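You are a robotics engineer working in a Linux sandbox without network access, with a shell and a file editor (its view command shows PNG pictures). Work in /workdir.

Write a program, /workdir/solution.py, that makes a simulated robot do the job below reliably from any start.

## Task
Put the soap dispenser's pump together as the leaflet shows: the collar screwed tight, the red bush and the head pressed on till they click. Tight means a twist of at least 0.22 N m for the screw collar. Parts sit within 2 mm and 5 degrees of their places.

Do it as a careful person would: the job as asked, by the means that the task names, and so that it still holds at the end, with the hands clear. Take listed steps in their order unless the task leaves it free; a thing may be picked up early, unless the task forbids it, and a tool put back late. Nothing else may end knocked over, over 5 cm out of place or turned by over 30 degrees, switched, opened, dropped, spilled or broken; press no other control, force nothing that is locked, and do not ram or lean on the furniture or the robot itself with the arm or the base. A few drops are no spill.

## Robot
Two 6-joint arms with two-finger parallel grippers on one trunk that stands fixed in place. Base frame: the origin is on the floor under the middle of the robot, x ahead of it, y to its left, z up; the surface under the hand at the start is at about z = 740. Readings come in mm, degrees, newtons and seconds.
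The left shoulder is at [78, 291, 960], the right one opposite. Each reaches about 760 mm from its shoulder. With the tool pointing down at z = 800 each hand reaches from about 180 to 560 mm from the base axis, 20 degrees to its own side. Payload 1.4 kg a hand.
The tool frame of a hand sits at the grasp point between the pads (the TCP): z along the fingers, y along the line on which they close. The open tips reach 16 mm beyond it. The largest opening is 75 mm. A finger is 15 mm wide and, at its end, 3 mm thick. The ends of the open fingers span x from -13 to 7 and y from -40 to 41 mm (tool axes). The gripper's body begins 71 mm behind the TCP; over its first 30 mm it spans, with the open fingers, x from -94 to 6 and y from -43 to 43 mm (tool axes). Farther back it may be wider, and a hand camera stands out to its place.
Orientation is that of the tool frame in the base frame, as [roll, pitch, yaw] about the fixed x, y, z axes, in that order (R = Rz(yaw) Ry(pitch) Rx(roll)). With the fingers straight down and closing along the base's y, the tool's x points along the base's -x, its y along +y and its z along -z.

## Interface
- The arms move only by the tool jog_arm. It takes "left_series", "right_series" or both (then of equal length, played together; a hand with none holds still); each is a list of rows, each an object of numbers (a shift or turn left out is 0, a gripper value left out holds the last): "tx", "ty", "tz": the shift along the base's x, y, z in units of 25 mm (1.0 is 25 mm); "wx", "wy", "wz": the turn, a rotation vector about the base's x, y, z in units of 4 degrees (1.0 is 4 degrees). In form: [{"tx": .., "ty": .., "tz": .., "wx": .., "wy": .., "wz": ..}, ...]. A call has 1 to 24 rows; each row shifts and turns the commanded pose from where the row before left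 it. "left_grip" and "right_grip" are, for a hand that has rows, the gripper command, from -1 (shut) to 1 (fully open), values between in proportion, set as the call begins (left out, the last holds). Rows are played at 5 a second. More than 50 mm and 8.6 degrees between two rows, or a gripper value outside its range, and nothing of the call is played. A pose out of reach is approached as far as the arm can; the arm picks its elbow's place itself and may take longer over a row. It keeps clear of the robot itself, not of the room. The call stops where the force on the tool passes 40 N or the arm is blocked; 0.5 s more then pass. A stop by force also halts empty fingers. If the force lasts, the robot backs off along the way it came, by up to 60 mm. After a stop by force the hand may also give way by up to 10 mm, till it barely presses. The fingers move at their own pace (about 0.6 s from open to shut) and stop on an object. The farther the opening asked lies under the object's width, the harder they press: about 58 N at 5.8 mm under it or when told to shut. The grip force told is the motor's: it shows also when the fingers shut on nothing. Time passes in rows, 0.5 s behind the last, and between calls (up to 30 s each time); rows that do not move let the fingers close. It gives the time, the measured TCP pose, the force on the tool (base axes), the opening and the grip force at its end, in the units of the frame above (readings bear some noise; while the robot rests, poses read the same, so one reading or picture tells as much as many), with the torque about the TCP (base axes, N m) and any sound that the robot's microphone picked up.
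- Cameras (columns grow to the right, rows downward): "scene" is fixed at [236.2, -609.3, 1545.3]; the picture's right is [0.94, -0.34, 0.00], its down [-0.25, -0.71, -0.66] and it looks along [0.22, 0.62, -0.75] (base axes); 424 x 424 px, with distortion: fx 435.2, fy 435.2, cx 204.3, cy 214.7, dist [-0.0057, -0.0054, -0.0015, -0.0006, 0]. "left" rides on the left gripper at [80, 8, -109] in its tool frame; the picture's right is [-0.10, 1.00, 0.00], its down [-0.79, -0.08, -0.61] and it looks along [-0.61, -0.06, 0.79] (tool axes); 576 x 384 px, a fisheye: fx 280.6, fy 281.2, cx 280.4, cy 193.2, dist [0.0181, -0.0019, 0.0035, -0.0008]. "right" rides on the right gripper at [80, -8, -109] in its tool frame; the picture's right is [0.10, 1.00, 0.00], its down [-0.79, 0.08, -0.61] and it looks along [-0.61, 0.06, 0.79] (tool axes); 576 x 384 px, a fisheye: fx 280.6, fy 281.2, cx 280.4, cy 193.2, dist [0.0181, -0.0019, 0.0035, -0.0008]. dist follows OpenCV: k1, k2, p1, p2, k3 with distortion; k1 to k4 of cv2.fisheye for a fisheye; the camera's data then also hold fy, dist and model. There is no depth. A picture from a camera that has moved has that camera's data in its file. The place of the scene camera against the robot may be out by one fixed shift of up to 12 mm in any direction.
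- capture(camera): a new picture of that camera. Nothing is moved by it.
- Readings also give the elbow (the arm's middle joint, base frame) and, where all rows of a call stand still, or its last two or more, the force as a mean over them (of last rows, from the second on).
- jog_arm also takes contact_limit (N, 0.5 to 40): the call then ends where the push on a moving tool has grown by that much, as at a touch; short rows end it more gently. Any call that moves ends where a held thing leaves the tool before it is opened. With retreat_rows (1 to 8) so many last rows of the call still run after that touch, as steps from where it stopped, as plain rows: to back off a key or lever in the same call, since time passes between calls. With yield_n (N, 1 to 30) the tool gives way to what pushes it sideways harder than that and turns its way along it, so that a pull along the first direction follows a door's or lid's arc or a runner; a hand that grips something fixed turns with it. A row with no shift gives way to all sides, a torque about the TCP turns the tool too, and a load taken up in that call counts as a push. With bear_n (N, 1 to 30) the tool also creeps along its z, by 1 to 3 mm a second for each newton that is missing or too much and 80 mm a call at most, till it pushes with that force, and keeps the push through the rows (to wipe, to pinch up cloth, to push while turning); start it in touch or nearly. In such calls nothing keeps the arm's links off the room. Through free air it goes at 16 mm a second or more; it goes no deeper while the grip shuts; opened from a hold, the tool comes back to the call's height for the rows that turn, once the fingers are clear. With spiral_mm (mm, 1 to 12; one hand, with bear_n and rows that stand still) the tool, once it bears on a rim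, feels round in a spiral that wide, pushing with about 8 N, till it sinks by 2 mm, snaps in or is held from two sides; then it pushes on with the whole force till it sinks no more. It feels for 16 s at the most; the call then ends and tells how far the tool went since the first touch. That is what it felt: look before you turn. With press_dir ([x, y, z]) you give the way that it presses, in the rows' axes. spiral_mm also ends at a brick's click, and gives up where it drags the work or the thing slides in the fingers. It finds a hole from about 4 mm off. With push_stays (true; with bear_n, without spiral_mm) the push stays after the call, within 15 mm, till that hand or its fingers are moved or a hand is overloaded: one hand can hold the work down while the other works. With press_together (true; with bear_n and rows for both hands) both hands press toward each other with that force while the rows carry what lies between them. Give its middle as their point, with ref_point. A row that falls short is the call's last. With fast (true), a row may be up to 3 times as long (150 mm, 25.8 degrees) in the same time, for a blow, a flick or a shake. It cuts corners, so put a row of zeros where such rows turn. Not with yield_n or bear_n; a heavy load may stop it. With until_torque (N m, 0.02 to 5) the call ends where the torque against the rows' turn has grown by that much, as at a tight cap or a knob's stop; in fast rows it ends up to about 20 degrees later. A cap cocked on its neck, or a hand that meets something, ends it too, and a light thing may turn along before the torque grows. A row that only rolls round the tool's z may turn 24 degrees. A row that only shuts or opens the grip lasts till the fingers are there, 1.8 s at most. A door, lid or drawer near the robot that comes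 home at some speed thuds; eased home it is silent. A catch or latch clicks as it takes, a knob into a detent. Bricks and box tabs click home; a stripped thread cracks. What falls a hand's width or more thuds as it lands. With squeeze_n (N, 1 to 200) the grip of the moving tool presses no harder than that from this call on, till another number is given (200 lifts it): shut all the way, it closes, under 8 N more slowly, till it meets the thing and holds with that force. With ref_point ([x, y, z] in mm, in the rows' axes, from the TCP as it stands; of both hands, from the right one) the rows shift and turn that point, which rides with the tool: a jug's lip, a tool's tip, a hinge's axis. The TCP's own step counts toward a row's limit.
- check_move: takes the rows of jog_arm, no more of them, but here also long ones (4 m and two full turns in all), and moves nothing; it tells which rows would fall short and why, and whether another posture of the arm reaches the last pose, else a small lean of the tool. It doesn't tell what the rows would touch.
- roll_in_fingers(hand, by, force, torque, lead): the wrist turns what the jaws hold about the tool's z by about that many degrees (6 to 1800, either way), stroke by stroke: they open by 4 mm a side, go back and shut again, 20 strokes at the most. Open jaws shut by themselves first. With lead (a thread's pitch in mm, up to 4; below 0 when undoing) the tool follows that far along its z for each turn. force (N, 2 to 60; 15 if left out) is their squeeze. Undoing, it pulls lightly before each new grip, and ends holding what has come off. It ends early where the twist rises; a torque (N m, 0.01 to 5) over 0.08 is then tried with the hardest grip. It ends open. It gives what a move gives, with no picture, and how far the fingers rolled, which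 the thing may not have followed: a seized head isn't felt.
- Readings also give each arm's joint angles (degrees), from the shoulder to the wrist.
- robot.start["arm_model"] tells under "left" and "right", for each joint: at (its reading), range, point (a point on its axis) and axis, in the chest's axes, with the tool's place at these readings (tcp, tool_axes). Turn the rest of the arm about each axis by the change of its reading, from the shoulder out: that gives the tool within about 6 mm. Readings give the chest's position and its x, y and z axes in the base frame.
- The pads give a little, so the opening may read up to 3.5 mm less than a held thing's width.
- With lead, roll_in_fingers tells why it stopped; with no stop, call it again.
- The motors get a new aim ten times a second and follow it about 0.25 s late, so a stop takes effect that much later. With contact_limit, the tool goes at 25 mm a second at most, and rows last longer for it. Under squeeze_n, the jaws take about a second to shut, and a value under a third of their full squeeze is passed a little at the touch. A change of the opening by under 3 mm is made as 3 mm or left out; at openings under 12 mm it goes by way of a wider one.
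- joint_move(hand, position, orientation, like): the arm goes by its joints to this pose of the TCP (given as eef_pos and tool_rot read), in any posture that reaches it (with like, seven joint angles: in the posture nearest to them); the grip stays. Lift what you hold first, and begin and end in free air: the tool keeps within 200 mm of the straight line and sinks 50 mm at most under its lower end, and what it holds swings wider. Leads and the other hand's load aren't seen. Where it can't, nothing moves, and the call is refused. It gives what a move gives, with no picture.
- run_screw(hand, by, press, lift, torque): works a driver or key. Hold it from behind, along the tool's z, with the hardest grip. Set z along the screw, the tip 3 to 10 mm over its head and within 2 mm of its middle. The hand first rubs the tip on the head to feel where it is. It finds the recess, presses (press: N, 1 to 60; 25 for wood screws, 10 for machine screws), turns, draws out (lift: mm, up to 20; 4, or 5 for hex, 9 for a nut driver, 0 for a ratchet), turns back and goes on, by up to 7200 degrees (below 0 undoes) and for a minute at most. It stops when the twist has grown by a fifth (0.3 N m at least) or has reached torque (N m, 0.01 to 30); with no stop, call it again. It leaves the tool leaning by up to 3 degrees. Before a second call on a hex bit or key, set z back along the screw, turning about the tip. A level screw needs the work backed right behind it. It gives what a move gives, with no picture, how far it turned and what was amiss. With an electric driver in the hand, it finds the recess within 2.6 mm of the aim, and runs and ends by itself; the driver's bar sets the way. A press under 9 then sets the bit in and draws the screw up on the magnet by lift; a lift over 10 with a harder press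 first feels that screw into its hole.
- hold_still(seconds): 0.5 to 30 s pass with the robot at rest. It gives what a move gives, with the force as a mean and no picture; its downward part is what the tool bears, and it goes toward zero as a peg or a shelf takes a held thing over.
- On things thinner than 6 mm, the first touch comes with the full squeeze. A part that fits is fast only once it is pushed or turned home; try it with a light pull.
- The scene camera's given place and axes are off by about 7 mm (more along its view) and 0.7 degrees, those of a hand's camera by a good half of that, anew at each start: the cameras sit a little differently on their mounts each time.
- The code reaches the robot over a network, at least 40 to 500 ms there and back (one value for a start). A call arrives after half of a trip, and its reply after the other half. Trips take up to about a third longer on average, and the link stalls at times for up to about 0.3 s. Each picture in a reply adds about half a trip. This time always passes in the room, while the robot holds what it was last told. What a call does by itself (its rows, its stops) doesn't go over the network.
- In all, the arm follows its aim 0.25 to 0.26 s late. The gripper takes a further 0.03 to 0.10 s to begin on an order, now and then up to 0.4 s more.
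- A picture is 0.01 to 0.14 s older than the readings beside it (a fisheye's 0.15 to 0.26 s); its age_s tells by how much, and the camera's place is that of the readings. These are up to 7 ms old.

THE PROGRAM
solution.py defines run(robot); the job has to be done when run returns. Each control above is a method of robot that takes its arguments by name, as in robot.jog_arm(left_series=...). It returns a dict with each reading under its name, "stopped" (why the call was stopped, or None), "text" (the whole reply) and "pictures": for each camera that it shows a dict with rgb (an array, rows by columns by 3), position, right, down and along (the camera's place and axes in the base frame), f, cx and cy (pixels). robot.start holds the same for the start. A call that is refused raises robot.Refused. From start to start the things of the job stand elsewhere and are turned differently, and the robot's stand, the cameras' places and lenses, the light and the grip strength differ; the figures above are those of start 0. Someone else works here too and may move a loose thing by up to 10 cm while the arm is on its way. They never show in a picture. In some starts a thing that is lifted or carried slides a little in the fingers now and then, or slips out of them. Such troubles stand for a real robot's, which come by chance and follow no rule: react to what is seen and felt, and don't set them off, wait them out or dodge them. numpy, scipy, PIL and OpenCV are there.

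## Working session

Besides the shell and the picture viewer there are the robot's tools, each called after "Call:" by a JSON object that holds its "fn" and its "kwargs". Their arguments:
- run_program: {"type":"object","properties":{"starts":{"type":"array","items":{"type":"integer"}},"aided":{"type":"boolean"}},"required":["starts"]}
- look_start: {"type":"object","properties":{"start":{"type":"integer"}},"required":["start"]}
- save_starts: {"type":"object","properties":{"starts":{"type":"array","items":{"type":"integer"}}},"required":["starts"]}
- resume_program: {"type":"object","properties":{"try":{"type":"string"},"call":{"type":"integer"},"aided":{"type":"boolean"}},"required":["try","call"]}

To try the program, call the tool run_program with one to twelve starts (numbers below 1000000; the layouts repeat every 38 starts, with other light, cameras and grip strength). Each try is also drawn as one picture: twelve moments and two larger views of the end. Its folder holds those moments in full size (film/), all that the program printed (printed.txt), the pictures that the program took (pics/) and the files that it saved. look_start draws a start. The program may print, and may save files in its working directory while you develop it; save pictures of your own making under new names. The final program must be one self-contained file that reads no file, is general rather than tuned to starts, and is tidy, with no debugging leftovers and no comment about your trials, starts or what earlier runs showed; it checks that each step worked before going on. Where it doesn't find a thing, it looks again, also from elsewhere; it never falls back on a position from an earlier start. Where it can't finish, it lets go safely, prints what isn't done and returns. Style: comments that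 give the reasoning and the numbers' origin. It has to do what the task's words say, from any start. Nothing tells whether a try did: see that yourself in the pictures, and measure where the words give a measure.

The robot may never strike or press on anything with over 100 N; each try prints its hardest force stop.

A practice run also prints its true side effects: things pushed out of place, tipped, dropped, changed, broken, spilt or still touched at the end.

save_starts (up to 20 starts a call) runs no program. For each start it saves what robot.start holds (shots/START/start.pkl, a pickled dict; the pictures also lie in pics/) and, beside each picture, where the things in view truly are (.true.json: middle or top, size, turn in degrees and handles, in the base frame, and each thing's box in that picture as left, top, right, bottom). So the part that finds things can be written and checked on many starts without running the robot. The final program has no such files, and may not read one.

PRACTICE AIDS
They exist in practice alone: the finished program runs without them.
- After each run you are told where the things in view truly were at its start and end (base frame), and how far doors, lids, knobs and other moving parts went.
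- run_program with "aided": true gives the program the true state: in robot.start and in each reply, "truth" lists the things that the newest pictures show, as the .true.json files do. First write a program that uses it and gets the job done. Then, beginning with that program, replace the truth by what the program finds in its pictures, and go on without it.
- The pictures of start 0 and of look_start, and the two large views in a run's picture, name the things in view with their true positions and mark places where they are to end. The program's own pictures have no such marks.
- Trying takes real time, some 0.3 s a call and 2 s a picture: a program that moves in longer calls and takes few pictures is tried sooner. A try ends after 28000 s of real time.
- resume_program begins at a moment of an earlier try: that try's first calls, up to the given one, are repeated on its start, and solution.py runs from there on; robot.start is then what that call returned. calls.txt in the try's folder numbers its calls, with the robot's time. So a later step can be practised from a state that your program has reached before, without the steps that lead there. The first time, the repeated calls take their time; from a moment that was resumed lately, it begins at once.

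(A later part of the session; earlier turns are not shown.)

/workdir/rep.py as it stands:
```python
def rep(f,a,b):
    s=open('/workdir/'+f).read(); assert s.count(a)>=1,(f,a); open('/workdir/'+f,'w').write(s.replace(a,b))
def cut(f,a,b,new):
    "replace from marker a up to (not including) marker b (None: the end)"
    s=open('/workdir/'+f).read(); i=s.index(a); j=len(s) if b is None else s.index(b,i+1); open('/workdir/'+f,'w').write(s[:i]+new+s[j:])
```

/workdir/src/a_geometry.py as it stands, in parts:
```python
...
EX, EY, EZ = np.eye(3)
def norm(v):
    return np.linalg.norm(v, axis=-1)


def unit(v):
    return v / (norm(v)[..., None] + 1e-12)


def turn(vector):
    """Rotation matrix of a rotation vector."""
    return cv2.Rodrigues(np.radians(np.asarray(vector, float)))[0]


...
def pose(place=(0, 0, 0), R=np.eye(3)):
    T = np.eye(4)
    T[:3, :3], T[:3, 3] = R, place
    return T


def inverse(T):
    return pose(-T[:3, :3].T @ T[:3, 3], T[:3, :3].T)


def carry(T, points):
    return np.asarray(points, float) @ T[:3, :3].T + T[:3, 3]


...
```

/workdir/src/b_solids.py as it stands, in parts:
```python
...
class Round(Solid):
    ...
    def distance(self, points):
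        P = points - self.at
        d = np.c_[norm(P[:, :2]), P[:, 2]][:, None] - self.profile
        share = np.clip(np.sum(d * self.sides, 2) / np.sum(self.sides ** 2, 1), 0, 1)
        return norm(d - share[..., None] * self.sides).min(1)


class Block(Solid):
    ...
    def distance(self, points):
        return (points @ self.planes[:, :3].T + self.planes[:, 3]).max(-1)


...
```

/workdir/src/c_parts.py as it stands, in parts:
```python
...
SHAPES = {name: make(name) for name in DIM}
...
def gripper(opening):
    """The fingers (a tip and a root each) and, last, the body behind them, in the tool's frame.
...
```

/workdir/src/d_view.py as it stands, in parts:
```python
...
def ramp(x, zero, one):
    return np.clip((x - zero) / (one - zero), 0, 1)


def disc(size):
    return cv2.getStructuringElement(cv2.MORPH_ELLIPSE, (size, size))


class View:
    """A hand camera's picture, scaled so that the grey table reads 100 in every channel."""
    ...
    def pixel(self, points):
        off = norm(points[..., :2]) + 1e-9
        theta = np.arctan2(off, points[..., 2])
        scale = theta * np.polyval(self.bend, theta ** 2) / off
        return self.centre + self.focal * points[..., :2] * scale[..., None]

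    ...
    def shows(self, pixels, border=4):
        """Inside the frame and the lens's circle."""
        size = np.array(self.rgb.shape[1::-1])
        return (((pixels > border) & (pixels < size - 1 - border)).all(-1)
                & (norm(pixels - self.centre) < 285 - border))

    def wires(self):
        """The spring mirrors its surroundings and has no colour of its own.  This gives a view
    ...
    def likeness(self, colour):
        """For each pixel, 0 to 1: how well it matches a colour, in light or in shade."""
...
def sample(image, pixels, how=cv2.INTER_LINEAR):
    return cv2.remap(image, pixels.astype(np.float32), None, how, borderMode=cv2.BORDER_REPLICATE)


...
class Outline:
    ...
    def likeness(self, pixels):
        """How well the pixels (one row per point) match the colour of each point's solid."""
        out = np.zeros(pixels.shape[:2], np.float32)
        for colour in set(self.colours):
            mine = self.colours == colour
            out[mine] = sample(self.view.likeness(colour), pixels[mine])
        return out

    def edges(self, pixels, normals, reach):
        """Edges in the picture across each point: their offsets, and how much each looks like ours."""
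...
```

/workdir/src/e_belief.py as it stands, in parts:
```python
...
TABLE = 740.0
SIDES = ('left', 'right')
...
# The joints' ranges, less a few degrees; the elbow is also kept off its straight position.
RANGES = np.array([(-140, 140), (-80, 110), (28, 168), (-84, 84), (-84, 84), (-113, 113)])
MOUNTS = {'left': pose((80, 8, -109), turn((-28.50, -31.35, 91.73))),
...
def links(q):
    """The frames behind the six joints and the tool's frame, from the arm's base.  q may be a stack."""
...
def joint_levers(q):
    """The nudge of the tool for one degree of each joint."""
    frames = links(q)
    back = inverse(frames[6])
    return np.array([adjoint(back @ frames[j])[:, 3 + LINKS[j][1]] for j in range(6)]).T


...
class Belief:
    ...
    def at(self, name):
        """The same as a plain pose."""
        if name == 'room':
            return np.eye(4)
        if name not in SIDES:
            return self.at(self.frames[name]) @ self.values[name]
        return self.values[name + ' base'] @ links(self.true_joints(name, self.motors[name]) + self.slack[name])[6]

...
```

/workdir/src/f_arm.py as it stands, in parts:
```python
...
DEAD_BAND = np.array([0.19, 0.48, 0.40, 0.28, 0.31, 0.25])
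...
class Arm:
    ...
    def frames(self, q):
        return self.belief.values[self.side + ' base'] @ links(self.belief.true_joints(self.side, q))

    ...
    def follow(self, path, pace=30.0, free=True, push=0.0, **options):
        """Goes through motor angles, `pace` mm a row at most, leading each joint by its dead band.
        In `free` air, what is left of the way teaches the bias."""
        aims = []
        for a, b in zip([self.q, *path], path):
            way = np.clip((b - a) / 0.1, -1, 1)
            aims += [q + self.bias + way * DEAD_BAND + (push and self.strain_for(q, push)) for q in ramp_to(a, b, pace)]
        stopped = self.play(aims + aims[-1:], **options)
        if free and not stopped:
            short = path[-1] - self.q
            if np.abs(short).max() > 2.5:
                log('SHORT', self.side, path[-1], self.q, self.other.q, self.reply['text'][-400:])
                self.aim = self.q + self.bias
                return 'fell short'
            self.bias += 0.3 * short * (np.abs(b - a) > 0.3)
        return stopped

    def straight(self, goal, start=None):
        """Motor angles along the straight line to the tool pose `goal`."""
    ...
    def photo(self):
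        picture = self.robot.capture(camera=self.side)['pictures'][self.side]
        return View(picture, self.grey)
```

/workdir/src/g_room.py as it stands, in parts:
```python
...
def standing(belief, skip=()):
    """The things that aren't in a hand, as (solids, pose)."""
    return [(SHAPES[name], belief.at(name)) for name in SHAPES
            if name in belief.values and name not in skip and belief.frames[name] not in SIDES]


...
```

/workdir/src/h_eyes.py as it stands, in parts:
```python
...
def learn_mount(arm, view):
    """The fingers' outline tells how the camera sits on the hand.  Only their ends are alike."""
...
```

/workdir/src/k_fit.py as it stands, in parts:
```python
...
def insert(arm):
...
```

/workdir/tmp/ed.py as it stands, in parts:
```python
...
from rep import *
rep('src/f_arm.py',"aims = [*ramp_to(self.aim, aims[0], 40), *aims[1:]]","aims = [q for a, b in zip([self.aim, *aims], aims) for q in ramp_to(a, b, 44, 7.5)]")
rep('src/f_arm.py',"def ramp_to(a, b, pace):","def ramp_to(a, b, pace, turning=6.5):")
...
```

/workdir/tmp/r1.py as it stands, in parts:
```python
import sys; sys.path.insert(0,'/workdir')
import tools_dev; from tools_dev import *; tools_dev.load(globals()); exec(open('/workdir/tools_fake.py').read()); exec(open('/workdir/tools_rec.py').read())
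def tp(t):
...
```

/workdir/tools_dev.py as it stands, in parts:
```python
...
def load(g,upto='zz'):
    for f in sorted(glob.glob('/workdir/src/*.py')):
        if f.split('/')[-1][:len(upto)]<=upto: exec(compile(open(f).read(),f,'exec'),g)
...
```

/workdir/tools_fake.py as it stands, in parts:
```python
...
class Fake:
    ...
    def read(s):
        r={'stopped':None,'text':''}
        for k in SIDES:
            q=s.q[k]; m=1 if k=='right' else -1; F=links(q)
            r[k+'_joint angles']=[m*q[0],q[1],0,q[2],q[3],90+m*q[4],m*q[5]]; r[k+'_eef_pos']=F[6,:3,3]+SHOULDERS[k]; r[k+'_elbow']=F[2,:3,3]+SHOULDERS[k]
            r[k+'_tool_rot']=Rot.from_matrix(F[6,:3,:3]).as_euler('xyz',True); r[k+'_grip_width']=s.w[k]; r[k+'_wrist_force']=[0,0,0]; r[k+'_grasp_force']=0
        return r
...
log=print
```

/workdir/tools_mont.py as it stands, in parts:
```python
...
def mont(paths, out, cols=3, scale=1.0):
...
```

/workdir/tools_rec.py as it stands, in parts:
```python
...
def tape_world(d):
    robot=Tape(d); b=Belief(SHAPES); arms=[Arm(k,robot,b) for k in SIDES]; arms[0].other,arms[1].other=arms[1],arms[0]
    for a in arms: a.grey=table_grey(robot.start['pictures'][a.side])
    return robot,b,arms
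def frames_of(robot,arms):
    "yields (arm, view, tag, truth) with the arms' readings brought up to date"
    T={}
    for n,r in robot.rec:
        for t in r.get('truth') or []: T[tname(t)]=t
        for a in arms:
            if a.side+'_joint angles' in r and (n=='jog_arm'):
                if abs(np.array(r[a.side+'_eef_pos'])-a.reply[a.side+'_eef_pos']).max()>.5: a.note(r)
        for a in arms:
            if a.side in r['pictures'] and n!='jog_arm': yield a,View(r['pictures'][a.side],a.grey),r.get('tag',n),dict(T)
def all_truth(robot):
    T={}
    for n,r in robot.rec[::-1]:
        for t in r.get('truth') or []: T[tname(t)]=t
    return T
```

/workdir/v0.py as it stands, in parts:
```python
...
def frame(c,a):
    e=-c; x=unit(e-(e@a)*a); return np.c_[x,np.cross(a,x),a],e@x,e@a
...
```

Call:
{"fn": "run_program", "kwargs": {"starts": [39,52,60,2,5,7,9,15,26,29,32,33], "aided": true}}

```text
start 39: the program ran to its end; ended at 91 s after 56 calls; force stops 0; side effects: none; picture: runs/040_start39/film.png
truly, at the start (base frame, mm): soap dispenser middle [536.0, -88.0, 811.0], turned 104.0 degrees; seal ring middle [415.0, -260.0, 745.0], turned 90.0 degrees; pump barrel middle [422.0, 190.0, 780.0], turned 82.0 degrees; dip tube middle [565.0, -455.0, 789.0], turned -81.0 degrees; valve ball middle [477.0, 236.0, 758.0], turned -40.0 degrees; pump spring middle [589.0, -171.0, 748.0], turned -79.0 degrees; pump piston middle [555.0, -392.0, 785.0], turned -81.0 degrees; guide bush middle [603.0, 91.0, 750.0], turned 106.0 degrees; screw collar middle [428.0, -159.0, 751.0], turned 37.0 degrees; pump head middle [497.0, 86.0, 765.0], turned -118.0 degrees; drying board middle [544.0, -329.0, 777.0], turned -81.0 degrees
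truly, at the end (base frame, mm): soap dispenser middle [536.0, -88.0, 811.0], turned 104.0 degrees; seal ring middle [415.0, -260.0, 745.0], turned 90.0 degrees; pump barrel middle [422.0, 190.0, 780.0], turned 82.0 degrees; dip tube middle [565.0, -455.0, 789.0], turned -81.0 degrees; valve ball middle [477.0, 236.0, 758.0], turned -40.0 degrees; pump spring middle [589.0, -171.0, 748.0], turned -79.0 degrees; pump piston middle [555.0, -392.0, 785.0], turned -81.0 degrees; guide bush middle [603.0, 91.0, 750.0], turned 106.0 degrees; screw collar middle [428.0, -159.0, 751.0], turned 37.0 degrees; pump head middle [497.0, 86.0, 765.0], turned -118.0 degrees; drying board middle [544.0, -329.0, 777.0], turned -81.0 degrees; drying board middle [531.0, 134.0, 771.0], turned -77.0 degrees

start 52: the program ran to its end; ended at 44 s after 29 calls; force stops 0; side effects: none; picture: runs/040_start52/film.png
truly, at the start (base frame, mm): soap dispenser middle [532.0, -76.0, 811.0], turned 1.0 degrees; seal ring middle [449.0, -166.0, 751.0], turned 132.0 degrees; pump barrel middle [560.0, 131.0, 753.0], turned 85.0 degrees; dip tube middle [432.0, -459.0, 789.0], turned -83.0 degrees; pump spring middle [526.0, -494.0, 758.0], turned -123.0 degrees; pump piston middle [424.0, -395.0, 785.0], turned -83.0 degrees; guide bush middle [527.0, -6.0, 747.0], turned -54.0 degrees; screw collar middle [358.0, 76.0, 751.0], turned -21.0 degrees; pump head middle [375.0, -101.0, 753.0], turned -133.0 degrees; drying board middle [416.0, -332.0, 777.0], turned -83.0 degrees; drying board middle [451.0, 102.0, 771.0], turned -92.0 degrees
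truly, at the end (base frame, mm): soap dispenser middle [532.0, -76.0, 811.0], turned 1.0 degrees; seal ring middle [449.0, -166.0, 751.0], turned 132.0 degrees; pump barrel middle [560.0, 131.0, 753.0], turned 85.0 degrees; dip tube middle [432.0, -459.0, 789.0], turned -83.0 degrees; pump spring middle [526.0, -494.0, 758.0], turned -123.0 degrees; pump piston middle [424.0, -395.0, 785.0], turned -83.0 degrees; guide bush middle [527.0, -6.0, 747.0], turned -54.0 degrees; screw collar middle [358.0, 76.0, 751.0], turned -21.0 degrees; pump head middle [375.0, -101.0, 753.0], turned -133.0 degrees; drying board middle [451.0, 102.0, 771.0], turned -92.0 degrees; drying board middle [416.0, -332.0, 777.0], turned -83.0 degrees; leaflet middle [737.0, -199.0, 873.0], turned -87.0 degrees
FAILED ,'short','bottle'],v)
    ~~~~~~^^^^^
  File "solution.py", line 1092, in travel
    raise Trouble('the %s arm stopped: %s' % (arm.side, stopped))
<run_path>.Trouble: the left arm stopped: fell short

start 60: the program ran to its end; ended at 64 s after 41 calls; force stops 0; side effects: none; picture: runs/040_start60/film.png
truly, at the start (base frame, mm): soap dispenser middle [568.0, 39.0, 811.0], turned -105.0 degrees; seal ring middle [458.0, -32.0, 752.0], turned 81.0 degrees; pump barrel middle [565.0, 113.0, 780.0], turned 118.0 degrees; dip tube middle [494.0, -313.0, 789.0], turned -72.0 degrees; valve ball middle [529.0, 309.0, 758.0], turned -49.0 degrees; pump spring middle [427.0, 147.0, 758.0], turned -33.0 degrees; pump piston middle [475.0, -252.0, 785.0], turned -72.0 degrees; guide bush middle [590.0, 238.0, 747.0], turned 81.0 degrees; screw collar middle [405.0, -232.0, 758.0], turned -136.0 degrees; pump head middle [581.0, 343.0, 753.0], turned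 146.0 degrees; drying board middle [456.0, -191.0, 777.0], turned -72.0 degrees; drying board middle [505.0, 250.0, 771.0], turned -90.0 degrees
truly, at the end (base frame, mm): soap dispenser middle [568.0, 39.0, 811.0], turned -105.0 degrees; seal ring middle [458.0, -32.0, 752.0], turned 81.0 degrees; pump barrel middle [565.0, 113.0, 780.0], turned 118.0 degrees; dip tube middle [494.0, -313.0, 789.0], turned -72.0 degrees; valve ball middle [529.0, 309.0, 758.0], turned -49.0 degrees; pump spring middle [427.0, 147.0, 758.0], turned -33.0 degrees; pump piston middle [475.0, -252.0, 785.0], turned -72.0 degrees; guide bush middle [590.0, 238.0, 747.0], turned 81.0 degrees; screw collar middle [405.0, -232.0, 758.0], turned -136.0 degrees; pump head middle [581.0, 343.0, 753.0], turned 146.0 degrees; drying board middle [505.0, 250.0, 771.0], turned -90.0 degrees; drying board middle [456.0, -191.0, 777.0], turned -72.0 degrees; leaflet middle [788.0, 2.0, 873.0], turned -82.0 degrees
FAILED ,'short','bottle'],v)
    ~~~~~~^^^^^
  File "solution.py", line 1092, in travel
    raise Trouble('the %s arm stopped: %s' % (arm.side, stopped))
<run_path>.Trouble: the left arm stopped: fell short

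start 2: the program ran to its end; ended at 99 s after 56 calls; force stops 0; side effects: none; picture: runs/040_start2/film.png
truly, at the start (base frame, mm): soap dispenser middle [348.0, -244.0, 811.0], turned 25.0 degrees; seal ring middle [424.0, -38.0, 745.0], turned 56.0 degrees; pump barrel middle [499.0, -14.0, 780.0], turned 89.0 degrees; dip tube middle [509.0, -390.0, 789.0], turned -90.0 degrees; valve ball middle [403.0, 96.0, 746.0], turned 15.0 degrees; pump spring middle [421.0, -188.0, 758.0], turned -81.0 degrees; pump piston middle [509.0, -326.0, 785.0], turned -90.0 degrees; guide bush middle [423.0, 311.0, 747.0], turned -126.0 degrees; screw collar middle [573.0, 6.0, 751.0], turned 77.0 degrees; pump head middle [616.0, 277.0, 753.0], turned 118.0 degrees; drying board middle [508.0, -262.0, 777.0], turned -90.0 degrees; drying board middle [493.0, 204.0, 771.0], turned -85.0 degrees
truly, at the end (base frame, mm): soap dispenser middle [348.0, -244.0, 811.0], turned 25.0 degrees; seal ring middle [424.0, -38.0, 745.0], turned 56.0 degrees; pump barrel middle [499.0, -14.0, 780.0], turned 89.0 degrees; dip tube middle [509.0, -390.0, 789.0], turned -90.0 degrees; valve ball middle [403.0, 96.0, 746.0], turned 15.0 degrees; pump spring middle [421.0, -188.0, 758.0], turned -81.0 degrees; pump piston middle [509.0, -326.0, 785.0], turned -90.0 degrees; guide bush middle [423.0, 311.0, 747.0], turned -126.0 degrees; screw collar middle [573.0, 6.0, 751.0], turned 77.0 degrees; pump head middle [616.0, 277.0, 753.0], turned 118.0 degrees; drying board middle [508.0, -262.0, 777.0], turned -90.0 degrees; drying board middle [493.0, 204.0, 771.0], turned -85.0 degrees

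start 5: the program ran to its end; ended at 118 s after 56 calls; force stops 0; side effects: none; picture: runs/040_start5/film.png
truly, at the start (base frame, mm): soap dispenser middle [554.0, -124.0, 811.0], turned 172.0 degrees; seal ring middle [525.0, -282.0, 745.0], turned 35.0 degrees; pump barrel middle [435.0, 273.0, 792.0], turned -115.0 degrees; dip tube middle [423.0, -326.0, 789.0], turned -89.0 degrees; valve ball middle [434.0, -3.0, 746.0], turned 178.0 degrees; pump spring middle [370.0, -394.0, 758.0], turned 145.0 degrees; pump piston middle [422.0, -262.0, 785.0], turned -89.0 degrees; guide bush middle [388.0, 34.0, 747.0], turned 103.0 degrees; screw collar middle [524.0, -13.0, 751.0], turned -121.0 degrees; pump head middle [313.0, 101.0, 765.0], turned 60.0 degrees; drying board middle [361.0, 170.0, 771.0], turned -105.0 degrees; drying board middle [422.0, -198.0, 777.0], turned -89.0 degrees
truly, at the end (base frame, mm): soap dispenser middle [554.0, -124.0, 811.0], turned 172.0 degrees; seal ring middle [525.0, -282.0, 745.0], turned 35.0 degrees; pump barrel middle [435.0, 273.0, 792.0], turned -115.0 degrees; dip tube middle [423.0, -326.0, 789.0], turned -89.0 degrees; valve ball middle [434.0, -3.0, 746.0], turned 178.0 degrees; pump spring middle [370.0, -394.0, 758.0], turned 145.0 degrees; pump piston middle [422.0, -262.0, 785.0], turned -89.0 degrees; guide bush middle [388.0, 34.0, 747.0], turned 103.0 degrees; screw collar middle [524.0, -13.0, 751.0], turned -121.0 degrees; pump head middle [313.0, 101.0, 765.0], turned 60.0 degrees; drying board middle [422.0, -198.0, 777.0], turned -89.0 degrees; drying board middle [361.0, 170.0, 771.0], turned -105.0 degrees

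start 7: the program ran to its end; ended at 99 s after 56 calls; force stops 0; side effects: none; picture: runs/040_start7/film.png
truly, at the start (base frame, mm): soap dispenser middle [519.0, 82.0, 811.0], turned -172.0 degrees; seal ring middle [577.0, -16.0, 745.0], turned -45.0 degrees; pump barrel middle [484.0, 480.0, 780.0], turned 93.0 degrees; dip tube middle [392.0, -280.0, 789.0], turned -93.0 degrees; pump spring middle [396.0, -48.0, 770.0], turned -137.0 degrees; pump piston middle [395.0, -216.0, 785.0], turned -93.0 degrees; guide bush middle [392.0, 66.0, 747.0], turned -67.0 degrees; screw collar middle [337.0, -107.0, 758.0], turned 73.0 degrees; pump head middle [365.0, 228.0, 753.0], turned 123.0 degrees; drying board middle [455.0, 300.0, 771.0], turned -90.0 degrees; drying board middle [398.0, -152.0, 777.0], turned -93.0 degrees
truly, at the end (base frame, mm): soap dispenser middle [519.0, 82.0, 811.0], turned -172.0 degrees; seal ring middle [577.0, -16.0, 745.0], turned -45.0 degrees; pump barrel middle [484.0, 480.0, 780.0], turned 93.0 degrees; dip tube middle [392.0, -280.0, 789.0], turned -93.0 degrees; valve ball middle [542.0, 147.0, 746.0], turned -157.0 degrees; pump spring middle [396.0, -48.0, 770.0], turned -137.0 degrees; pump piston middle [395.0, -216.0, 785.0], turned -93.0 degrees; guide bush middle [392.0, 66.0, 747.0], turned -67.0 degrees; screw collar middle [337.0, -107.0, 758.0], turned 73.0 degrees; pump head middle [390.0, 326.0, 753.0], turned -21.0 degrees; drying board middle [455.0, 300.0, 771.0], turned -90.0 degrees; drying board middle [398.0, -152.0, 777.0], turned -93.0 degrees

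start 9: the program ran to its end; ended at 99 s after 56 calls; force stops 0; side effects: none; picture: runs/040_start9/film.png
truly, at the start (base frame, mm): soap dispenser middle [371.0, -128.0, 811.0], turned 92.0 degrees; seal ring middle [536.0, -44.0, 745.0], turned 139.0 degrees; pump barrel middle [413.0, -13.0, 780.0], turned 157.0 degrees; dip tube middle [468.0, -374.0, 789.0], turned -90.0 degrees; valve ball middle [519.0, 100.0, 758.0], turned 129.0 degrees; pump spring middle [587.0, -259.0, 758.0], turned -125.0 degrees; pump piston middle [468.0, -310.0, 785.0], turned -90.0 degrees; guide bush middle [529.0, 147.0, 759.0], turned -34.0 degrees; screw collar middle [586.0, -115.0, 751.0], turned -46.0 degrees; pump head middle [579.0, 327.0, 753.0], turned 8.0 degrees; drying board middle [468.0, -246.0, 777.0], turned -90.0 degrees; drying board middle [476.0, 217.0, 771.0], turned -81.0 degrees
truly, at the end (base frame, mm): soap dispenser middle [371.0, -128.0, 811.0], turned 92.0 degrees; seal ring middle [536.0, -44.0, 745.0], turned 139.0 degrees; pump barrel middle [413.0, -13.0, 780.0], turned 157.0 degrees; dip tube middle [468.0, -374.0, 789.0], turned -90.0 degrees; valve ball middle [519.0, 100.0, 758.0], turned 129.0 degrees; pump spring middle [587.0, -259.0, 758.0], turned -125.0 degrees; pump piston middle [468.0, -310.0, 785.0], turned -90.0 degrees; guide bush middle [529.0, 147.0, 759.0], turned -34.0 degrees; screw collar middle [586.0, -115.0, 751.0], turned -46.0 degrees; pump head middle [579.0, 327.0, 753.0], turned 8.0 degrees; drying board middle [468.0, -246.0, 777.0], turned -90.0 degrees; drying board middle [476.0, 217.0, 771.0], turned -81.0 degrees

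start 15: the program ran to its end; ended at 98 s after 56 calls; force stops 0; side effects: none; picture: runs/040_start15/film.png
truly, at the start (base frame, mm): soap dispenser middle [389.0, 11.0, 811.0], turned 179.0 degrees; seal ring middle [408.0, -60.0, 745.0], turned -7.0 degrees; pump barrel middle [425.0, 91.0, 780.0], turned -37.0 degrees; dip tube middle [584.0, -309.0, 789.0], turned -83.0 degrees; pump spring middle [423.0, -152.0, 758.0], turned 13.0 degrees; pump piston middle [576.0, -245.0, 785.0], turned -83.0 degrees; guide bush middle [478.0, 438.0, 747.0], turned 82.0 degrees; screw collar middle [513.0, -261.0, 757.0], turned -179.0 degrees; pump head middle [582.0, 368.0, 753.0], turned 6.0 degrees; drying board middle [569.0, -181.0, 777.0], turned -83.0 degrees; drying board middle [505.0, 250.0, 771.0], turned -90.0 degrees
truly, at the end (base frame, mm): soap dispenser middle [389.0, 11.0, 811.0], turned 179.0 degrees; seal ring middle [408.0, -60.0, 745.0], turned -7.0 degrees; pump barrel middle [425.0, 91.0, 780.0], turned -37.0 degrees; dip tube middle [584.0, -309.0, 789.0], turned -83.0 degrees; valve ball middle [565.0, 126.0, 746.0], turned -89.0 degrees; pump spring middle [423.0, -152.0, 758.0], turned 13.0 degrees; pump piston middle [576.0, -245.0, 785.0], turned -83.0 degrees; guide bush middle [478.0, 438.0, 747.0], turned 82.0 degrees; screw collar middle [513.0, -261.0, 757.0], turned -179.0 degrees; pump head middle [582.0, 368.0, 753.0], turned 6.0 degrees; drying board middle [505.0, 250.0, 771.0], turned -90.0 degrees; drying board middle [569.0, -181.0, 777.0], turned -83.0 degrees

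start 26: the program ran to its end; ended at 99 s after 56 calls; force stops 0; side effects: none; picture: runs/040_start26/film.png
truly, at the start (base frame, mm): soap dispenser middle [287.0, 138.0, 811.0], turned 97.0 degrees; seal ring middle [562.0, 66.0, 745.0], turned -58.0 degrees; pump barrel middle [437.0, 479.0, 780.0], turned -2.0 degrees; dip tube middle [448.0, -265.0, 789.0], turned -90.0 degrees; valve ball middle [423.0, 205.0, 758.0], turned -18.0 degrees; pump spring middle [376.0, -19.0, 758.0], turned 80.0 degrees; pump piston middle [447.0, -201.0, 785.0], turned -90.0 degrees; guide bush middle [537.0, -7.0, 747.0], turned -30.0 degrees; screw collar middle [392.0, -250.0, 759.0], turned -169.0 degrees; pump head middle [419.0, 156.0, 765.0], turned 110.0 degrees; drying board middle [384.0, 227.0, 771.0], turned -90.0 degrees; drying board middle [447.0, -137.0, 777.0], turned -90.0 degrees
truly, at the end (base frame, mm): soap dispenser middle [287.0, 138.0, 811.0], turned 97.0 degrees; seal ring middle [562.0, 66.0, 745.0], turned -58.0 degrees; pump barrel middle [437.0, 479.0, 780.0], turned -2.0 degrees; dip tube middle [448.0, -265.0, 789.0], turned -90.0 degrees; valve ball middle [423.0, 205.0, 758.0], turned -18.0 degrees; pump spring middle [376.0, -19.0, 758.0], turned 80.0 degrees; pump piston middle [447.0, -201.0, 785.0], turned -90.0 degrees; guide bush middle [537.0, -7.0, 747.0], turned -30.0 degrees; screw collar middle [392.0, -250.0, 759.0], turned -169.0 degrees; pump head middle [419.0, 156.0, 765.0], turned 110.0 degrees; drying board middle [384.0, 227.0, 771.0], turned -90.0 degrees; drying board middle [447.0, -137.0, 777.0], turned -90.0 degrees

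start 29: the program ran to its end; ended at 104 s after 57 calls; force stops 0; side effects: none; picture: runs/040_start29/film.png
truly, at the start (base frame, mm): soap dispenser middle [327.0, 64.0, 811.0], turned -51.0 degrees; seal ring middle [518.0, -278.0, 752.0], turned -158.0 degrees; pump barrel middle [424.0, 390.0, 792.0], turned -75.0 degrees; dip tube middle [467.0, -318.0, 789.0], turned -88.0 degrees; pump spring middle [526.0, 25.0, 758.0], turned 84.0 degrees; pump piston middle [465.0, -254.0, 785.0], turned -88.0 degrees; guide bush middle [495.0, 101.0, 747.0], turned 144.0 degrees; screw collar middle [535.0, -189.0, 751.0], turned -45.0 degrees; pump head middle [345.0, 296.0, 753.0], turned -65.0 degrees; drying board middle [413.0, 279.0, 771.0], turned -111.0 degrees; drying board middle [463.0, -190.0, 777.0], turned -88.0 degrees; leaflet middle [701.0, 139.0, 873.0], turned -87.0 degrees
truly, at the end (base frame, mm): soap dispenser middle [327.0, 64.0, 811.0], turned -51.0 degrees; seal ring middle [518.0, -278.0, 752.0], turned -158.0 degrees; pump barrel middle [424.0, 390.0, 792.0], turned -75.0 degrees; dip tube middle [467.0, -318.0, 789.0], turned -88.0 degrees; valve ball middle [546.0, 161.0, 746.0], turned 5.0 degrees; pump spring middle [526.0, 25.0, 758.0], turned 84.0 degrees; pump piston middle [465.0, -254.0, 785.0], turned -88.0 degrees; guide bush middle [495.0, 101.0, 747.0], turned 144.0 degrees; screw collar middle [535.0, -189.0, 751.0], turned -45.0 degrees; pump head middle [345.0, 296.0, 753.0], turned -65.0 degrees; drying board middle [413.0, 279.0, 771.0], turned -111.0 degrees; drying board middle [463.0, -190.0, 777.0], turned -88.0 degrees

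start 32: the program ran to its end; ended at 97 s after 56 calls; force stops 0; side effects: none; picture: runs/040_start32/film.png
truly, at the start (base frame, mm): soap dispenser middle [544.0, 17.0, 811.0], turned -159.0 degrees; seal ring middle [414.0, 18.0, 745.0], turned -115.0 degrees; pump barrel middle [556.0, 268.0, 753.0], turned 97.0 degrees; dip tube middle [438.0, -343.0, 789.0], turned -89.0 degrees; pump spring middle [359.0, -122.0, 758.0], turned 150.0 degrees; pump piston middle [436.0, -279.0, 785.0], turned -89.0 degrees; guide bush middle [366.0, 208.0, 747.0], turned -72.0 degrees; screw collar middle [532.0, -110.0, 751.0], turned 134.0 degrees; pump head middle [373.0, 283.0, 753.0], turned 148.0 degrees; drying board middle [435.0, -215.0, 777.0], turned -89.0 degrees; drying board middle [455.0, 200.0, 771.0], turned -90.0 degrees
truly, at the end (base frame, mm): soap dispenser middle [544.0, 17.0, 811.0], turned -159.0 degrees; seal ring middle [414.0, 18.0, 745.0], turned -115.0 degrees; pump barrel middle [556.0, 268.0, 753.0], turned 97.0 degrees; dip tube middle [438.0, -343.0, 789.0], turned -89.0 degrees; valve ball middle [524.0, 332.0, 746.0], turned -178.0 degrees; pump spring middle [359.0, -122.0, 758.0], turned 150.0 degrees; pump piston middle [436.0, -279.0, 785.0], turned -89.0 degrees; guide bush middle [366.0, 208.0, 747.0], turned -72.0 degrees; screw collar middle [532.0, -110.0, 751.0], turned 134.0 degrees; pump head middle [373.0, 283.0, 753.0], turned 148.0 degrees; drying board middle [435.0, -215.0, 777.0], turned -89.0 degrees; drying board middle [455.0, 200.0, 771.0], turned -90.0 degrees

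start 33: the program ran to its end; ended at 106 s after 56 calls; force stops 0; side effects: none; picture: runs/040_start33/film.png
truly, at the start (base frame, mm): soap dispenser middle [545.0, 10.0, 811.0], turned -115.0 degrees; seal ring middle [408.0, -287.0, 751.0], turned 138.0 degrees; pump barrel middle [293.0, 45.0, 780.0], turned -2.0 degrees; dip tube middle [463.0, -348.0, 789.0], turned -91.0 degrees; valve ball middle [381.0, 347.0, 746.0], turned 115.0 degrees; pump spring middle [373.0, -229.0, 758.0], turned -55.0 degrees; pump piston middle [463.0, -284.0, 785.0], turned -91.0 degrees; guide bush middle [445.0, 32.0, 747.0], turned 169.0 degrees; screw collar middle [558.0, -215.0, 751.0], turned -60.0 degrees; pump head middle [547.0, 260.0, 753.0], turned 82.0 degrees; drying board middle [348.0, 178.0, 771.0], turned -87.0 degrees; drying board middle [464.0, -220.0, 777.0], turned -91.0 degrees
truly, at the end (base frame, mm): soap dispenser middle [545.0, 10.0, 811.0], turned -115.0 degrees; seal ring middle [408.0, -287.0, 751.0], turned 138.0 degrees; pump barrel middle [293.0, 45.0, 780.0], turned -2.0 degrees; dip tube middle [463.0, -348.0, 789.0], turned -91.0 degrees; valve ball middle [381.0, 347.0, 746.0], turned 115.0 degrees; pump spring middle [373.0, -229.0, 758.0], turned -55.0 degrees; pump piston middle [463.0, -284.0, 785.0], turned -91.0 degrees; guide bush middle [445.0, 32.0, 747.0], turned 169.0 degrees; screw collar middle [558.0, -215.0, 751.0], turned -60.0 degrees; pump head middle [547.0, 260.0, 753.0], turned 82.0 degrees; drying board middle [348.0, 178.0, 771.0], turned -87.0 degrees; drying board middle [464.0, -220.0, 777.0], turned -91.0 degrees
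```

```bash
cd /workdir && for s in 52 60; do grep -A8 "SHORT" runs/040_start$s/log.txt | cut -c1-420; grep "^   !" runs/040_start$s/log.txt | cut -c1-400; tail -n 2 runs/040_start$s/forces.txt; done
```

```text
SHORT left [-18.49  69.84  34.83  70.64   3.7   32.39] [-18.23  71.65  30.65  73.49   3.86  32.6 ] [ -9.5   -7.26 101.12  71.13  -2.29  -9.08] : [-179.8, 15.2, 179.9]
right_wrist_force: [2.0, 0.2, 1.1]
right_moment: [-0.02, 0.05, -0.05]
right_grip_width: 75.0
right_grasp_force: 0.2
right_joint angles: [-9.5, -7.3, 0.0, 101.2, 71.1, 87.7, -9.1]
right_elbow: [46.9, -297.8, 1222.0]
left joints allow a turn about the tool's z of: [80.0, -150.0]
chest position: [-0.1, 0.1, 959.9]
right -9.337 -8.311 102.602 70.305 -2.544 -9.049 -9.496 -7.263 101.116 71.133 -2.285 -9.084 -0.037 -0.209 0.38 -0.396 0.114 0.005 0.3 -0.1 1.8 -0.01 0.02 -0.03
left -18.509 70.469 34.149 70.38 4.026 32.687 -18.232 71.654 30.646 73.493 3.863 32.595 0.171 0.154 -0.284 0.016 0.017 0.052 6.3 -1.3 0.4 0.05 0.04 0.02
SHORT left [ 4.56 69.78 31.53 74.82  4.33 27.63] [ 4.94 71.9  28.9  77.12  3.93 27.88] [ -9.56  -7.71 101.64  71.29  -2.5   -9.22] : [179.9, 15.0, 180.0]
right_wrist_force: [1.2, -0.6, 1.0]
right_moment: [-0.02, 0.06, -0.03]
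right_grip_width: 74.9
right_grasp_force: 0.1
right_joint angles: [-9.6, -7.8, 0.0, 101.9, 71.2, 87.5, -9.2]
right_elbow: [43.9, -297.1, 1222.1]
left joints allow a turn about the tool's z of: [90.0, -150.0]
chest position: [-0.0, 0.2, 960.1]
left -22.44 42.279 87.738 55.378 0.101 -31.726 -22.138 41.758 88.316 55.165 -0.059 -31.213 0.021 0.126 -0.501 0.341 -0.02 0.002 -2.3 1.2 -0.3 0.0 -0.03 0.03
left 4.771 70.364 30.728 75.32 4.617 27.8 4.941 71.898 28.904 77.124 3.928 27.883 0.021 0.101 -0.404 0.219 -0.02 -0.077 7.5 1.2 0.1 0.03 0.05 0.07
```

```bash
cd /workdir && cat > tmp/b1.py <<'E'
import sys; sys.path.insert(0,'/workdir')
import tools_dev; from tools_dev import *; tools_dev.load(globals())
import glob
for f in sorted(glob.glob('/workdir/runs/039*/forces.txt'))[:12]:
    L=[l.split() for l in open(f)]
    for side in SIDES:
        D=np.array([l[1:] for l in L if l[0]==side],float)
        aim,q=D[:,:6],D[:,6:12]; way=np.clip(np.diff(aim,axis=0)/1.0,-1,1); aim,q=aim[1:],q[1:]
        e=aim-q-way*DEAD_BAND; ok=np.abs(way)>.99
        # cartesian model
        J=np.array([np.linalg.inv(np.kron(np.eye(2),links(x)[6,:3,:3])@joint_levers(x)) for x in q])
        A=J[ok]; c=np.linalg.lstsq(A,e[ok],rcond=None)[0]; r1=(e-J@c)
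        m=np.array([e[ok[:,j],j].mean() if ok[:,j].any() else 0 for j in range(6)]); r2=e-m
        rms=lambda r:np.array([np.sqrt(np.mean(r[ok[:,j],j]**2)) for j in range(6)])
        print(f.split('/')[-2],side,len(q),'cart',c,rms(r1),'joint',rms(r2))
E
python3 tmp/b1.py
```

```text
039_start0 left 17 cart [-0.04  0.4   0.7  -0.07 -0.1   0.15] [0.17 0.48 0.43 0.37 0.17 0.25] joint [0.14 0.47 0.58 0.46 0.18 0.24]
039_start0 right 12 cart [ 0.97 -0.15  0.71 -0.13 -0.07  0.16] [0.27 0.54 0.4  0.28 0.2  0.25] joint [0.26 0.54 0.4  0.33 0.2  0.23]
039_start1 left 11 cart [-0.75 -1.28 -0.44  0.08 -0.01 -0.24] [0.27 0.48 0.54 0.29 0.11 0.28] joint [0.21 0.49 0.55 0.31 0.08 0.27]
039_start1 right 7 cart [ 0.94 -0.19  0.54  0.03 -0.09 -0.05] [0.23 0.19 0.33 0.35 0.13 0.22] joint [0.23 0.18 0.33 0.35 0.11 0.22]
039_start10 left 15 cart [ 0.46 -0.4   0.37  0.   -0.02 -0.08] [0.19 0.45 0.34 0.26 0.12 0.15] joint [0.17 0.43 0.37 0.26 0.12 0.14]
039_start10 right 14 cart [ 0.19  0.36  0.19 -0.02  0.06  0.06] [0.15 0.37 0.49 0.33 0.16 0.19] joint [0.12 0.33 0.5  0.33 0.15 0.18]
039_start11 left 15 cart [ 0.08  0.7  -0.6  -0.    0.07  0.  ] [0.25 0.41 0.5  0.41 0.18 0.27] joint [0.22 0.41 0.55 0.44 0.15 0.24]
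039_start11 right 14 cart [-0.88  1.58  0.53 -0.08  0.03  0.22] [0.25 0.47 0.58 0.38 0.15 0.16] joint [0.21 0.49 0.8  0.5  0.14 0.15]
039_start12 left 17 cart [ 0.13 -0.54  0.53  0.02 -0.15 -0.13] [0.18 0.56 0.54 0.43 0.11 0.18] joint [0.18 0.5  0.59 0.46 0.08 0.18]
039_start12 right 12 cart [-0.13 -0.51  0.7  -0.17 -0.13  0.05] [0.18 0.28 0.38 0.37 0.21 0.25] joint [0.18 0.28 0.4  0.38 0.22 0.24]
039_start13 left 17 cart [ 0.36  0.09  0.34  0.1  -0.12 -0.03] [0.19 0.34 0.42 0.27 0.22 0.22] joint [0.17 0.35 0.43 0.27 0.21 0.22]
039_start13 right 12 cart [ 0.01  0.12  0.59  0.05 -0.04  0.  ] [0.1  0.27 0.18 0.24 0.13 0.22] joint [0.09 0.28 0.19 0.24 0.14 0.22]
039_start14 left 7 cart [ 0.42 -0.    0.48 -0.02 -0.07  0.05] [0.19 0.15 0.27 0.19 0.19 0.18] joint [0.16 0.16 0.28 0.19 0.19 0.17]
039_start14 right 7 cart [-0.08 -1.26 -0.69 -0.06  0.24 -0.  ] [0.16 0.25 0.45 0.42 0.17 0.17] joint [0.17 0.23 0.52 0.48 0.12 0.17]
039_start19 left 13 cart [ 0.15  0.06 -0.55  0.11  0.04 -0.1 ] [0.17 0.19 0.16 0.21 0.16 0.16] joint [0.18 0.22 0.17 0.2  0.16 0.16]
039_start19 right 16 cart [ 0.64  0.45 -0.2   0.02  0.07  0.03] [0.13 0.36 0.24 0.25 0.23 0.17] joint [0.13 0.36 0.28 0.27 0.23 0.16]
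039_start21 left 13 cart [-0.02 -0.1   2.09 -0.   -0.32  0.01] [0.2  0.51 0.66 0.43 0.16 0.17] joint [0.18 0.45 0.9  0.6  0.13 0.17]
039_start21 right 16 cart [ 0.01  0.95  0.31 -0.03  0.03  0.24] [0.16 0.46 0.71 0.55 0.16 0.24] joint [0.14 0.45 0.77 0.56 0.15 0.2 ]
039_start22 left 7 cart [ 1.85  0.34  1.28  0.   -0.12 -0.06] [0.22 0.23 0.34 0.23 0.17 0.38] joint [0.17 0.22 0.39 0.27 0.16 0.31]
039_start22 right 7 cart [ 0.01  0.09  0.23 -0.03 -0.01  0.08] [0.16 0.21 0.17 0.16 0.11 0.21] joint [0.16 0.21 0.17 0.15 0.1  0.22]
039_start3 left 13 cart [ 0.3  -0.57  0.84  0.13 -0.11 -0.12] [0.16 0.44 0.51 0.44 0.09 0.26] joint [0.14 0.43 0.53 0.47 0.09 0.21]
039_start3 right 16 cart [-0.36  0.48  0.49  0.02 -0.11  0.05] [0.17 0.34 0.31 0.22 0.2  0.19] joint [0.16 0.36 0.51 0.3  0.21 0.19]
039_start6 left 15 cart [ 0.5   0.34  0.21  0.1  -0.04  0.15] [0.16 0.4  0.54 0.28 0.23 0.17] joint [0.11 0.36 0.52 0.28 0.23 0.15]
039_start6 right 14 cart [ 0.07  0.08 -0.05  0.09 -0.03 -0.02] [0.12 0.2  0.2  0.16 0.16 0.2 ] joint [0.11 0.2  0.21 0.17 0.17 0.2 ]
```

```bash
cd /workdir && python3 - <<'E'
from rep import *
rep('src/e_belief.py','(28, 168)','(42, 168)')
cut('src/f_arm.py',"            short = path[-1] - self.q\n","        return stopped\n\n    def straight",'''            short = path[-1] - self.q
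            missed = joint_levers(self.q) @ short
            if norm(missed[:3]) > 18 or norm(missed[3:]) > 4:
                log('SHORT', self.side, path[-1], self.q, self.other.q)
                self.aim = self.q + self.bias
                return 'fell short'
            self.bias += 0.3 * np.clip(short, -0.5, 0.5) * (np.abs(b - a) > 0.3)
''')
rep('src/f_arm.py','''        return View(picture, self.grey)
''','''        return self.develop(picture)

    def develop(self, picture):
        """A View that also remembers who took it, and in which posture."""
        view = View(picture, self.grey)
        view.arm, view.q = self, self.q
        view.hands = gripper(self.opening), (gripper(self.other.opening), self.other.tool)
        return view
''')
rep('tools_rec.py',"View(r['pictures'][a.side],a.grey)","a.develop(r['pictures'][a.side])")
E
cat > src/i_find.py <<'E'


# ======================================================================================
# Finding things.  Pictures from several places are laid over each other as a map seen from
# above: what really is at the map's height adds up, and the leaflet's drawings, the arms'
# shadows and the background do not.
# ======================================================================================

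CELL = 3.0
MAP = np.stack(np.meshgrid(np.arange(170, 800, CELL), np.arange(-660, 660, CELL), indexing='ij'), -1)
BOARDS = ('long', 'short')


def camera_of(view):
    arm = view.arm
    return arm.frames(view.q)[6] @ arm.belief.values[arm.side + ' mount']


def bodies_in(view, skip):
    """The hands and the known things, as (solids, pose) in the camera's frame."""
    belief, back = view.arm.belief, inverse(camera_of(view))
    own, other = view.hands
    return [(own, inverse(belief.values[view.arm.side + ' mount']))] + [
        (solids, back @ T) for solids, T in [other, *standing(belief, skip)]]


def uncovered(view, bodies):
    """A mask of the pixels that show none of the bodies."""
    mask = np.ones(view.light.shape, np.uint8)
    for solids, T in bodies:
        for solid in solids:
            points = carry(T, solid.edges[0][::3])
            points = points[unit(points)[:, 2] > 0.2]
            if len(points):
                cv2.fillConvexPoly(mask, cv2.convexHull(view.pixel(points).astype(np.int32)), 0)
    return cv2.erode(mask, disc(5))


def ground(belief, spots):
    """The height of the table, or of a board, at each (x, y)."""
    points = np.insert(spots, 2, TABLE + 6, -1)
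    on = [SHAPES[name][0].distance(carry(inverse(belief.at(name)), points)) < 0 for name in BOARDS if name in belief.values]
    return TABLE + 12 * np.any(on, 0) + 0 * points[..., 2]


def chart(views, colour, height, skip=()):
    """How much each cell of the map, at a height above the ground, looks like a colour."""
    cells = np.dstack([MAP, ground(views[0].arm.belief, MAP) + height])
    total, weights = 0, 1e-6
    for view in views:
        points = carry(inverse(camera_of(view)), cells)
        pixels = view.pixel(points)
        free = view.shows(pixels) * sample(uncovered(view, bodies_in(view, [*BOARDS, *skip])), pixels)
        if colour == 'steel':
            like = sample(view.wires().likeness(colour), pixels)
        elif colour == 'paper':
            like = sample(ramp(view.light, 90, 150) * view.likeness('white'), pixels)
        else:
            like = sample(view.likeness(colour), pixels)
        if colour in ('white', 'grey'):
            # These differ from the table only by being lighter or darker than what is round them.
            light = sample(np.log(view.soft.mean(2) + 10), pixels) * (1 if colour == 'white' else -1)
            like = like * ramp(cv2.morphologyEx(light, cv2.MORPH_TOPHAT, disc(13)), 0.03, 0.25)
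        weight = free * (400 / norm(points)) ** 2
        total, weights = total + weight * like, weights + weight
    return (total / (weights + 0.3)).astype(np.float32)


def find_slab(picture, length, width):
    """Where a rectangle stands out best from a map: its pose on the table, and its contrast."""
    offsets = np.stack(np.meshgrid(*[np.arange(-81, 82) * CELL] * 2, indexing='ij'), -1)
    best = (-np.inf,)
    for yaw in range(0, 180, 3):
        R = turn(yaw * EZ)
        beyond = (np.abs(offsets @ R[:2, :2]) - (length / 2, width / 2)).max(-1)
        inside, border = beyond < 0, (beyond >= 0) & (beyond < 20)
        score = cv2.filter2D(picture, -1, inside / inside.sum() - border / border.sum(), borderType=cv2.BORDER_CONSTANT)
        if score.max() > best[0]:
            best = score.max(), pose(np.r_[MAP.reshape(-1, 2)[score.argmax()], TABLE], R)
    return best[::-1]
E
cat > tmp/f1.py <<'E'
import sys; sys.path.insert(0,'/workdir')
import tools_dev; from tools_dev import *; tools_dev.load(globals()); exec(open('/workdir/tools_fake.py').read()); exec(open('/workdir/tools_rec.py').read())
from tools_mont import mont
ims=[]
for d in sorted(glob.glob('/workdir/runs/039_start*'))[:int(sys.argv[1])]:
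    robot,b,arms=tape_world(d); T=all_truth(robot); views=[]
    for a,v,tag,_ in frames_of(robot,arms):
        if tag in('start','survey'): learn_mount(a,v); views.append(v)
    t0=time.time(); m=chart(views,'wood',12); t1=time.time(); p=chart(views,'paper',0)
    ims.append((255*np.dstack([p,m,m])[::-1,::-1]).astype(np.uint8)); out=[]
    for n,L in (('long',320),('short',256)):
        t2=time.time(); P,s=find_slab(m,L,88); m=m*(SHAPES[n][0].distance(carry(inverse(P),np.insert(MAP,2,746,-1)))>10)
        out.append((n,P[:2,3]-T[n]['centre'][:2],round((np.degrees(np.arctan2(P[1,0],P[0,0]))-T[n]['yaw']+90)%180-90),round(float(s),2)))
    P,s=find_slab(p,420,60)
    print(d[-8:],'%.1f %.1f'%(t1-t0,time.time()-t2),*out,'leaf',P[:2,3]-T['leaflet']['centre'][:2],round((np.degrees(np.arctan2(P[1,0],P[0,0]))-T['leaflet']['yaw']+90)%180-90),s)
mont(ims,'/workdir/tmp/m.png',3,1)
E
export OMP_NUM_THREADS=1; python3 tmp/f1.py 9
```

```text
9_start0 0.5 1.6 ('long', array([-7., -1.]), 1, 0.71) ('short', array([-16.,  13.]), 2, 0.72) leaf [-396.  583.] 89 0.18916366
9_start1 0.4 1.1 ('long', array([7., 2.]), 0, 0.52) ('short', array([-16.,  -2.]), -1, 0.51) leaf [-5. 76.] 5 0.1906224
_start10 0.5 1.7 ('long', array([-10.,   5.]), 0, 0.68) ('short', array([-15.,  -3.]), -1, 0.68) leaf [48. -3.] -1 0.27601466
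_start11 0.5 1.8 ('long', array([-23.,   0.]), 2, 0.51) ('short', array([14.,  9.]), -1, 0.42) leaf [ 6. 83.] 12 0.26431698
_start12 0.4 1.3 ('long', array([-35., 422.]), -8, 0.49) ('short', array([  74., -495.]), 21, 0.33) leaf [-386.  794.] -81 0.22395238
_start13 0.4 1.4 ('long', array([19.,  8.]), 0, 0.52) ('short', array([10., 14.]), 2, 0.58) leaf [-381.  562.] -80 0.33514366
_start14 0.4 1.4 ('long', array([-15.,  -4.]), -1, 0.63) ('short', array([-20., -15.]), 2, 0.56) leaf [33. 31.] -3 0.22722003
_start19 0.5 1.6 ('long', array([-9., -8.]), 0, 0.68) ('short', array([-4.,  4.]), 1, 0.75) leaf [34. 95.] -1 0.21665525
_start21 0.5 1.6 ('long', array([13.,  7.]), 1, 0.53) ('short', array([-16.,   3.]), 3, 0.58) leaf [-52.  37.] 7 0.27250496
```

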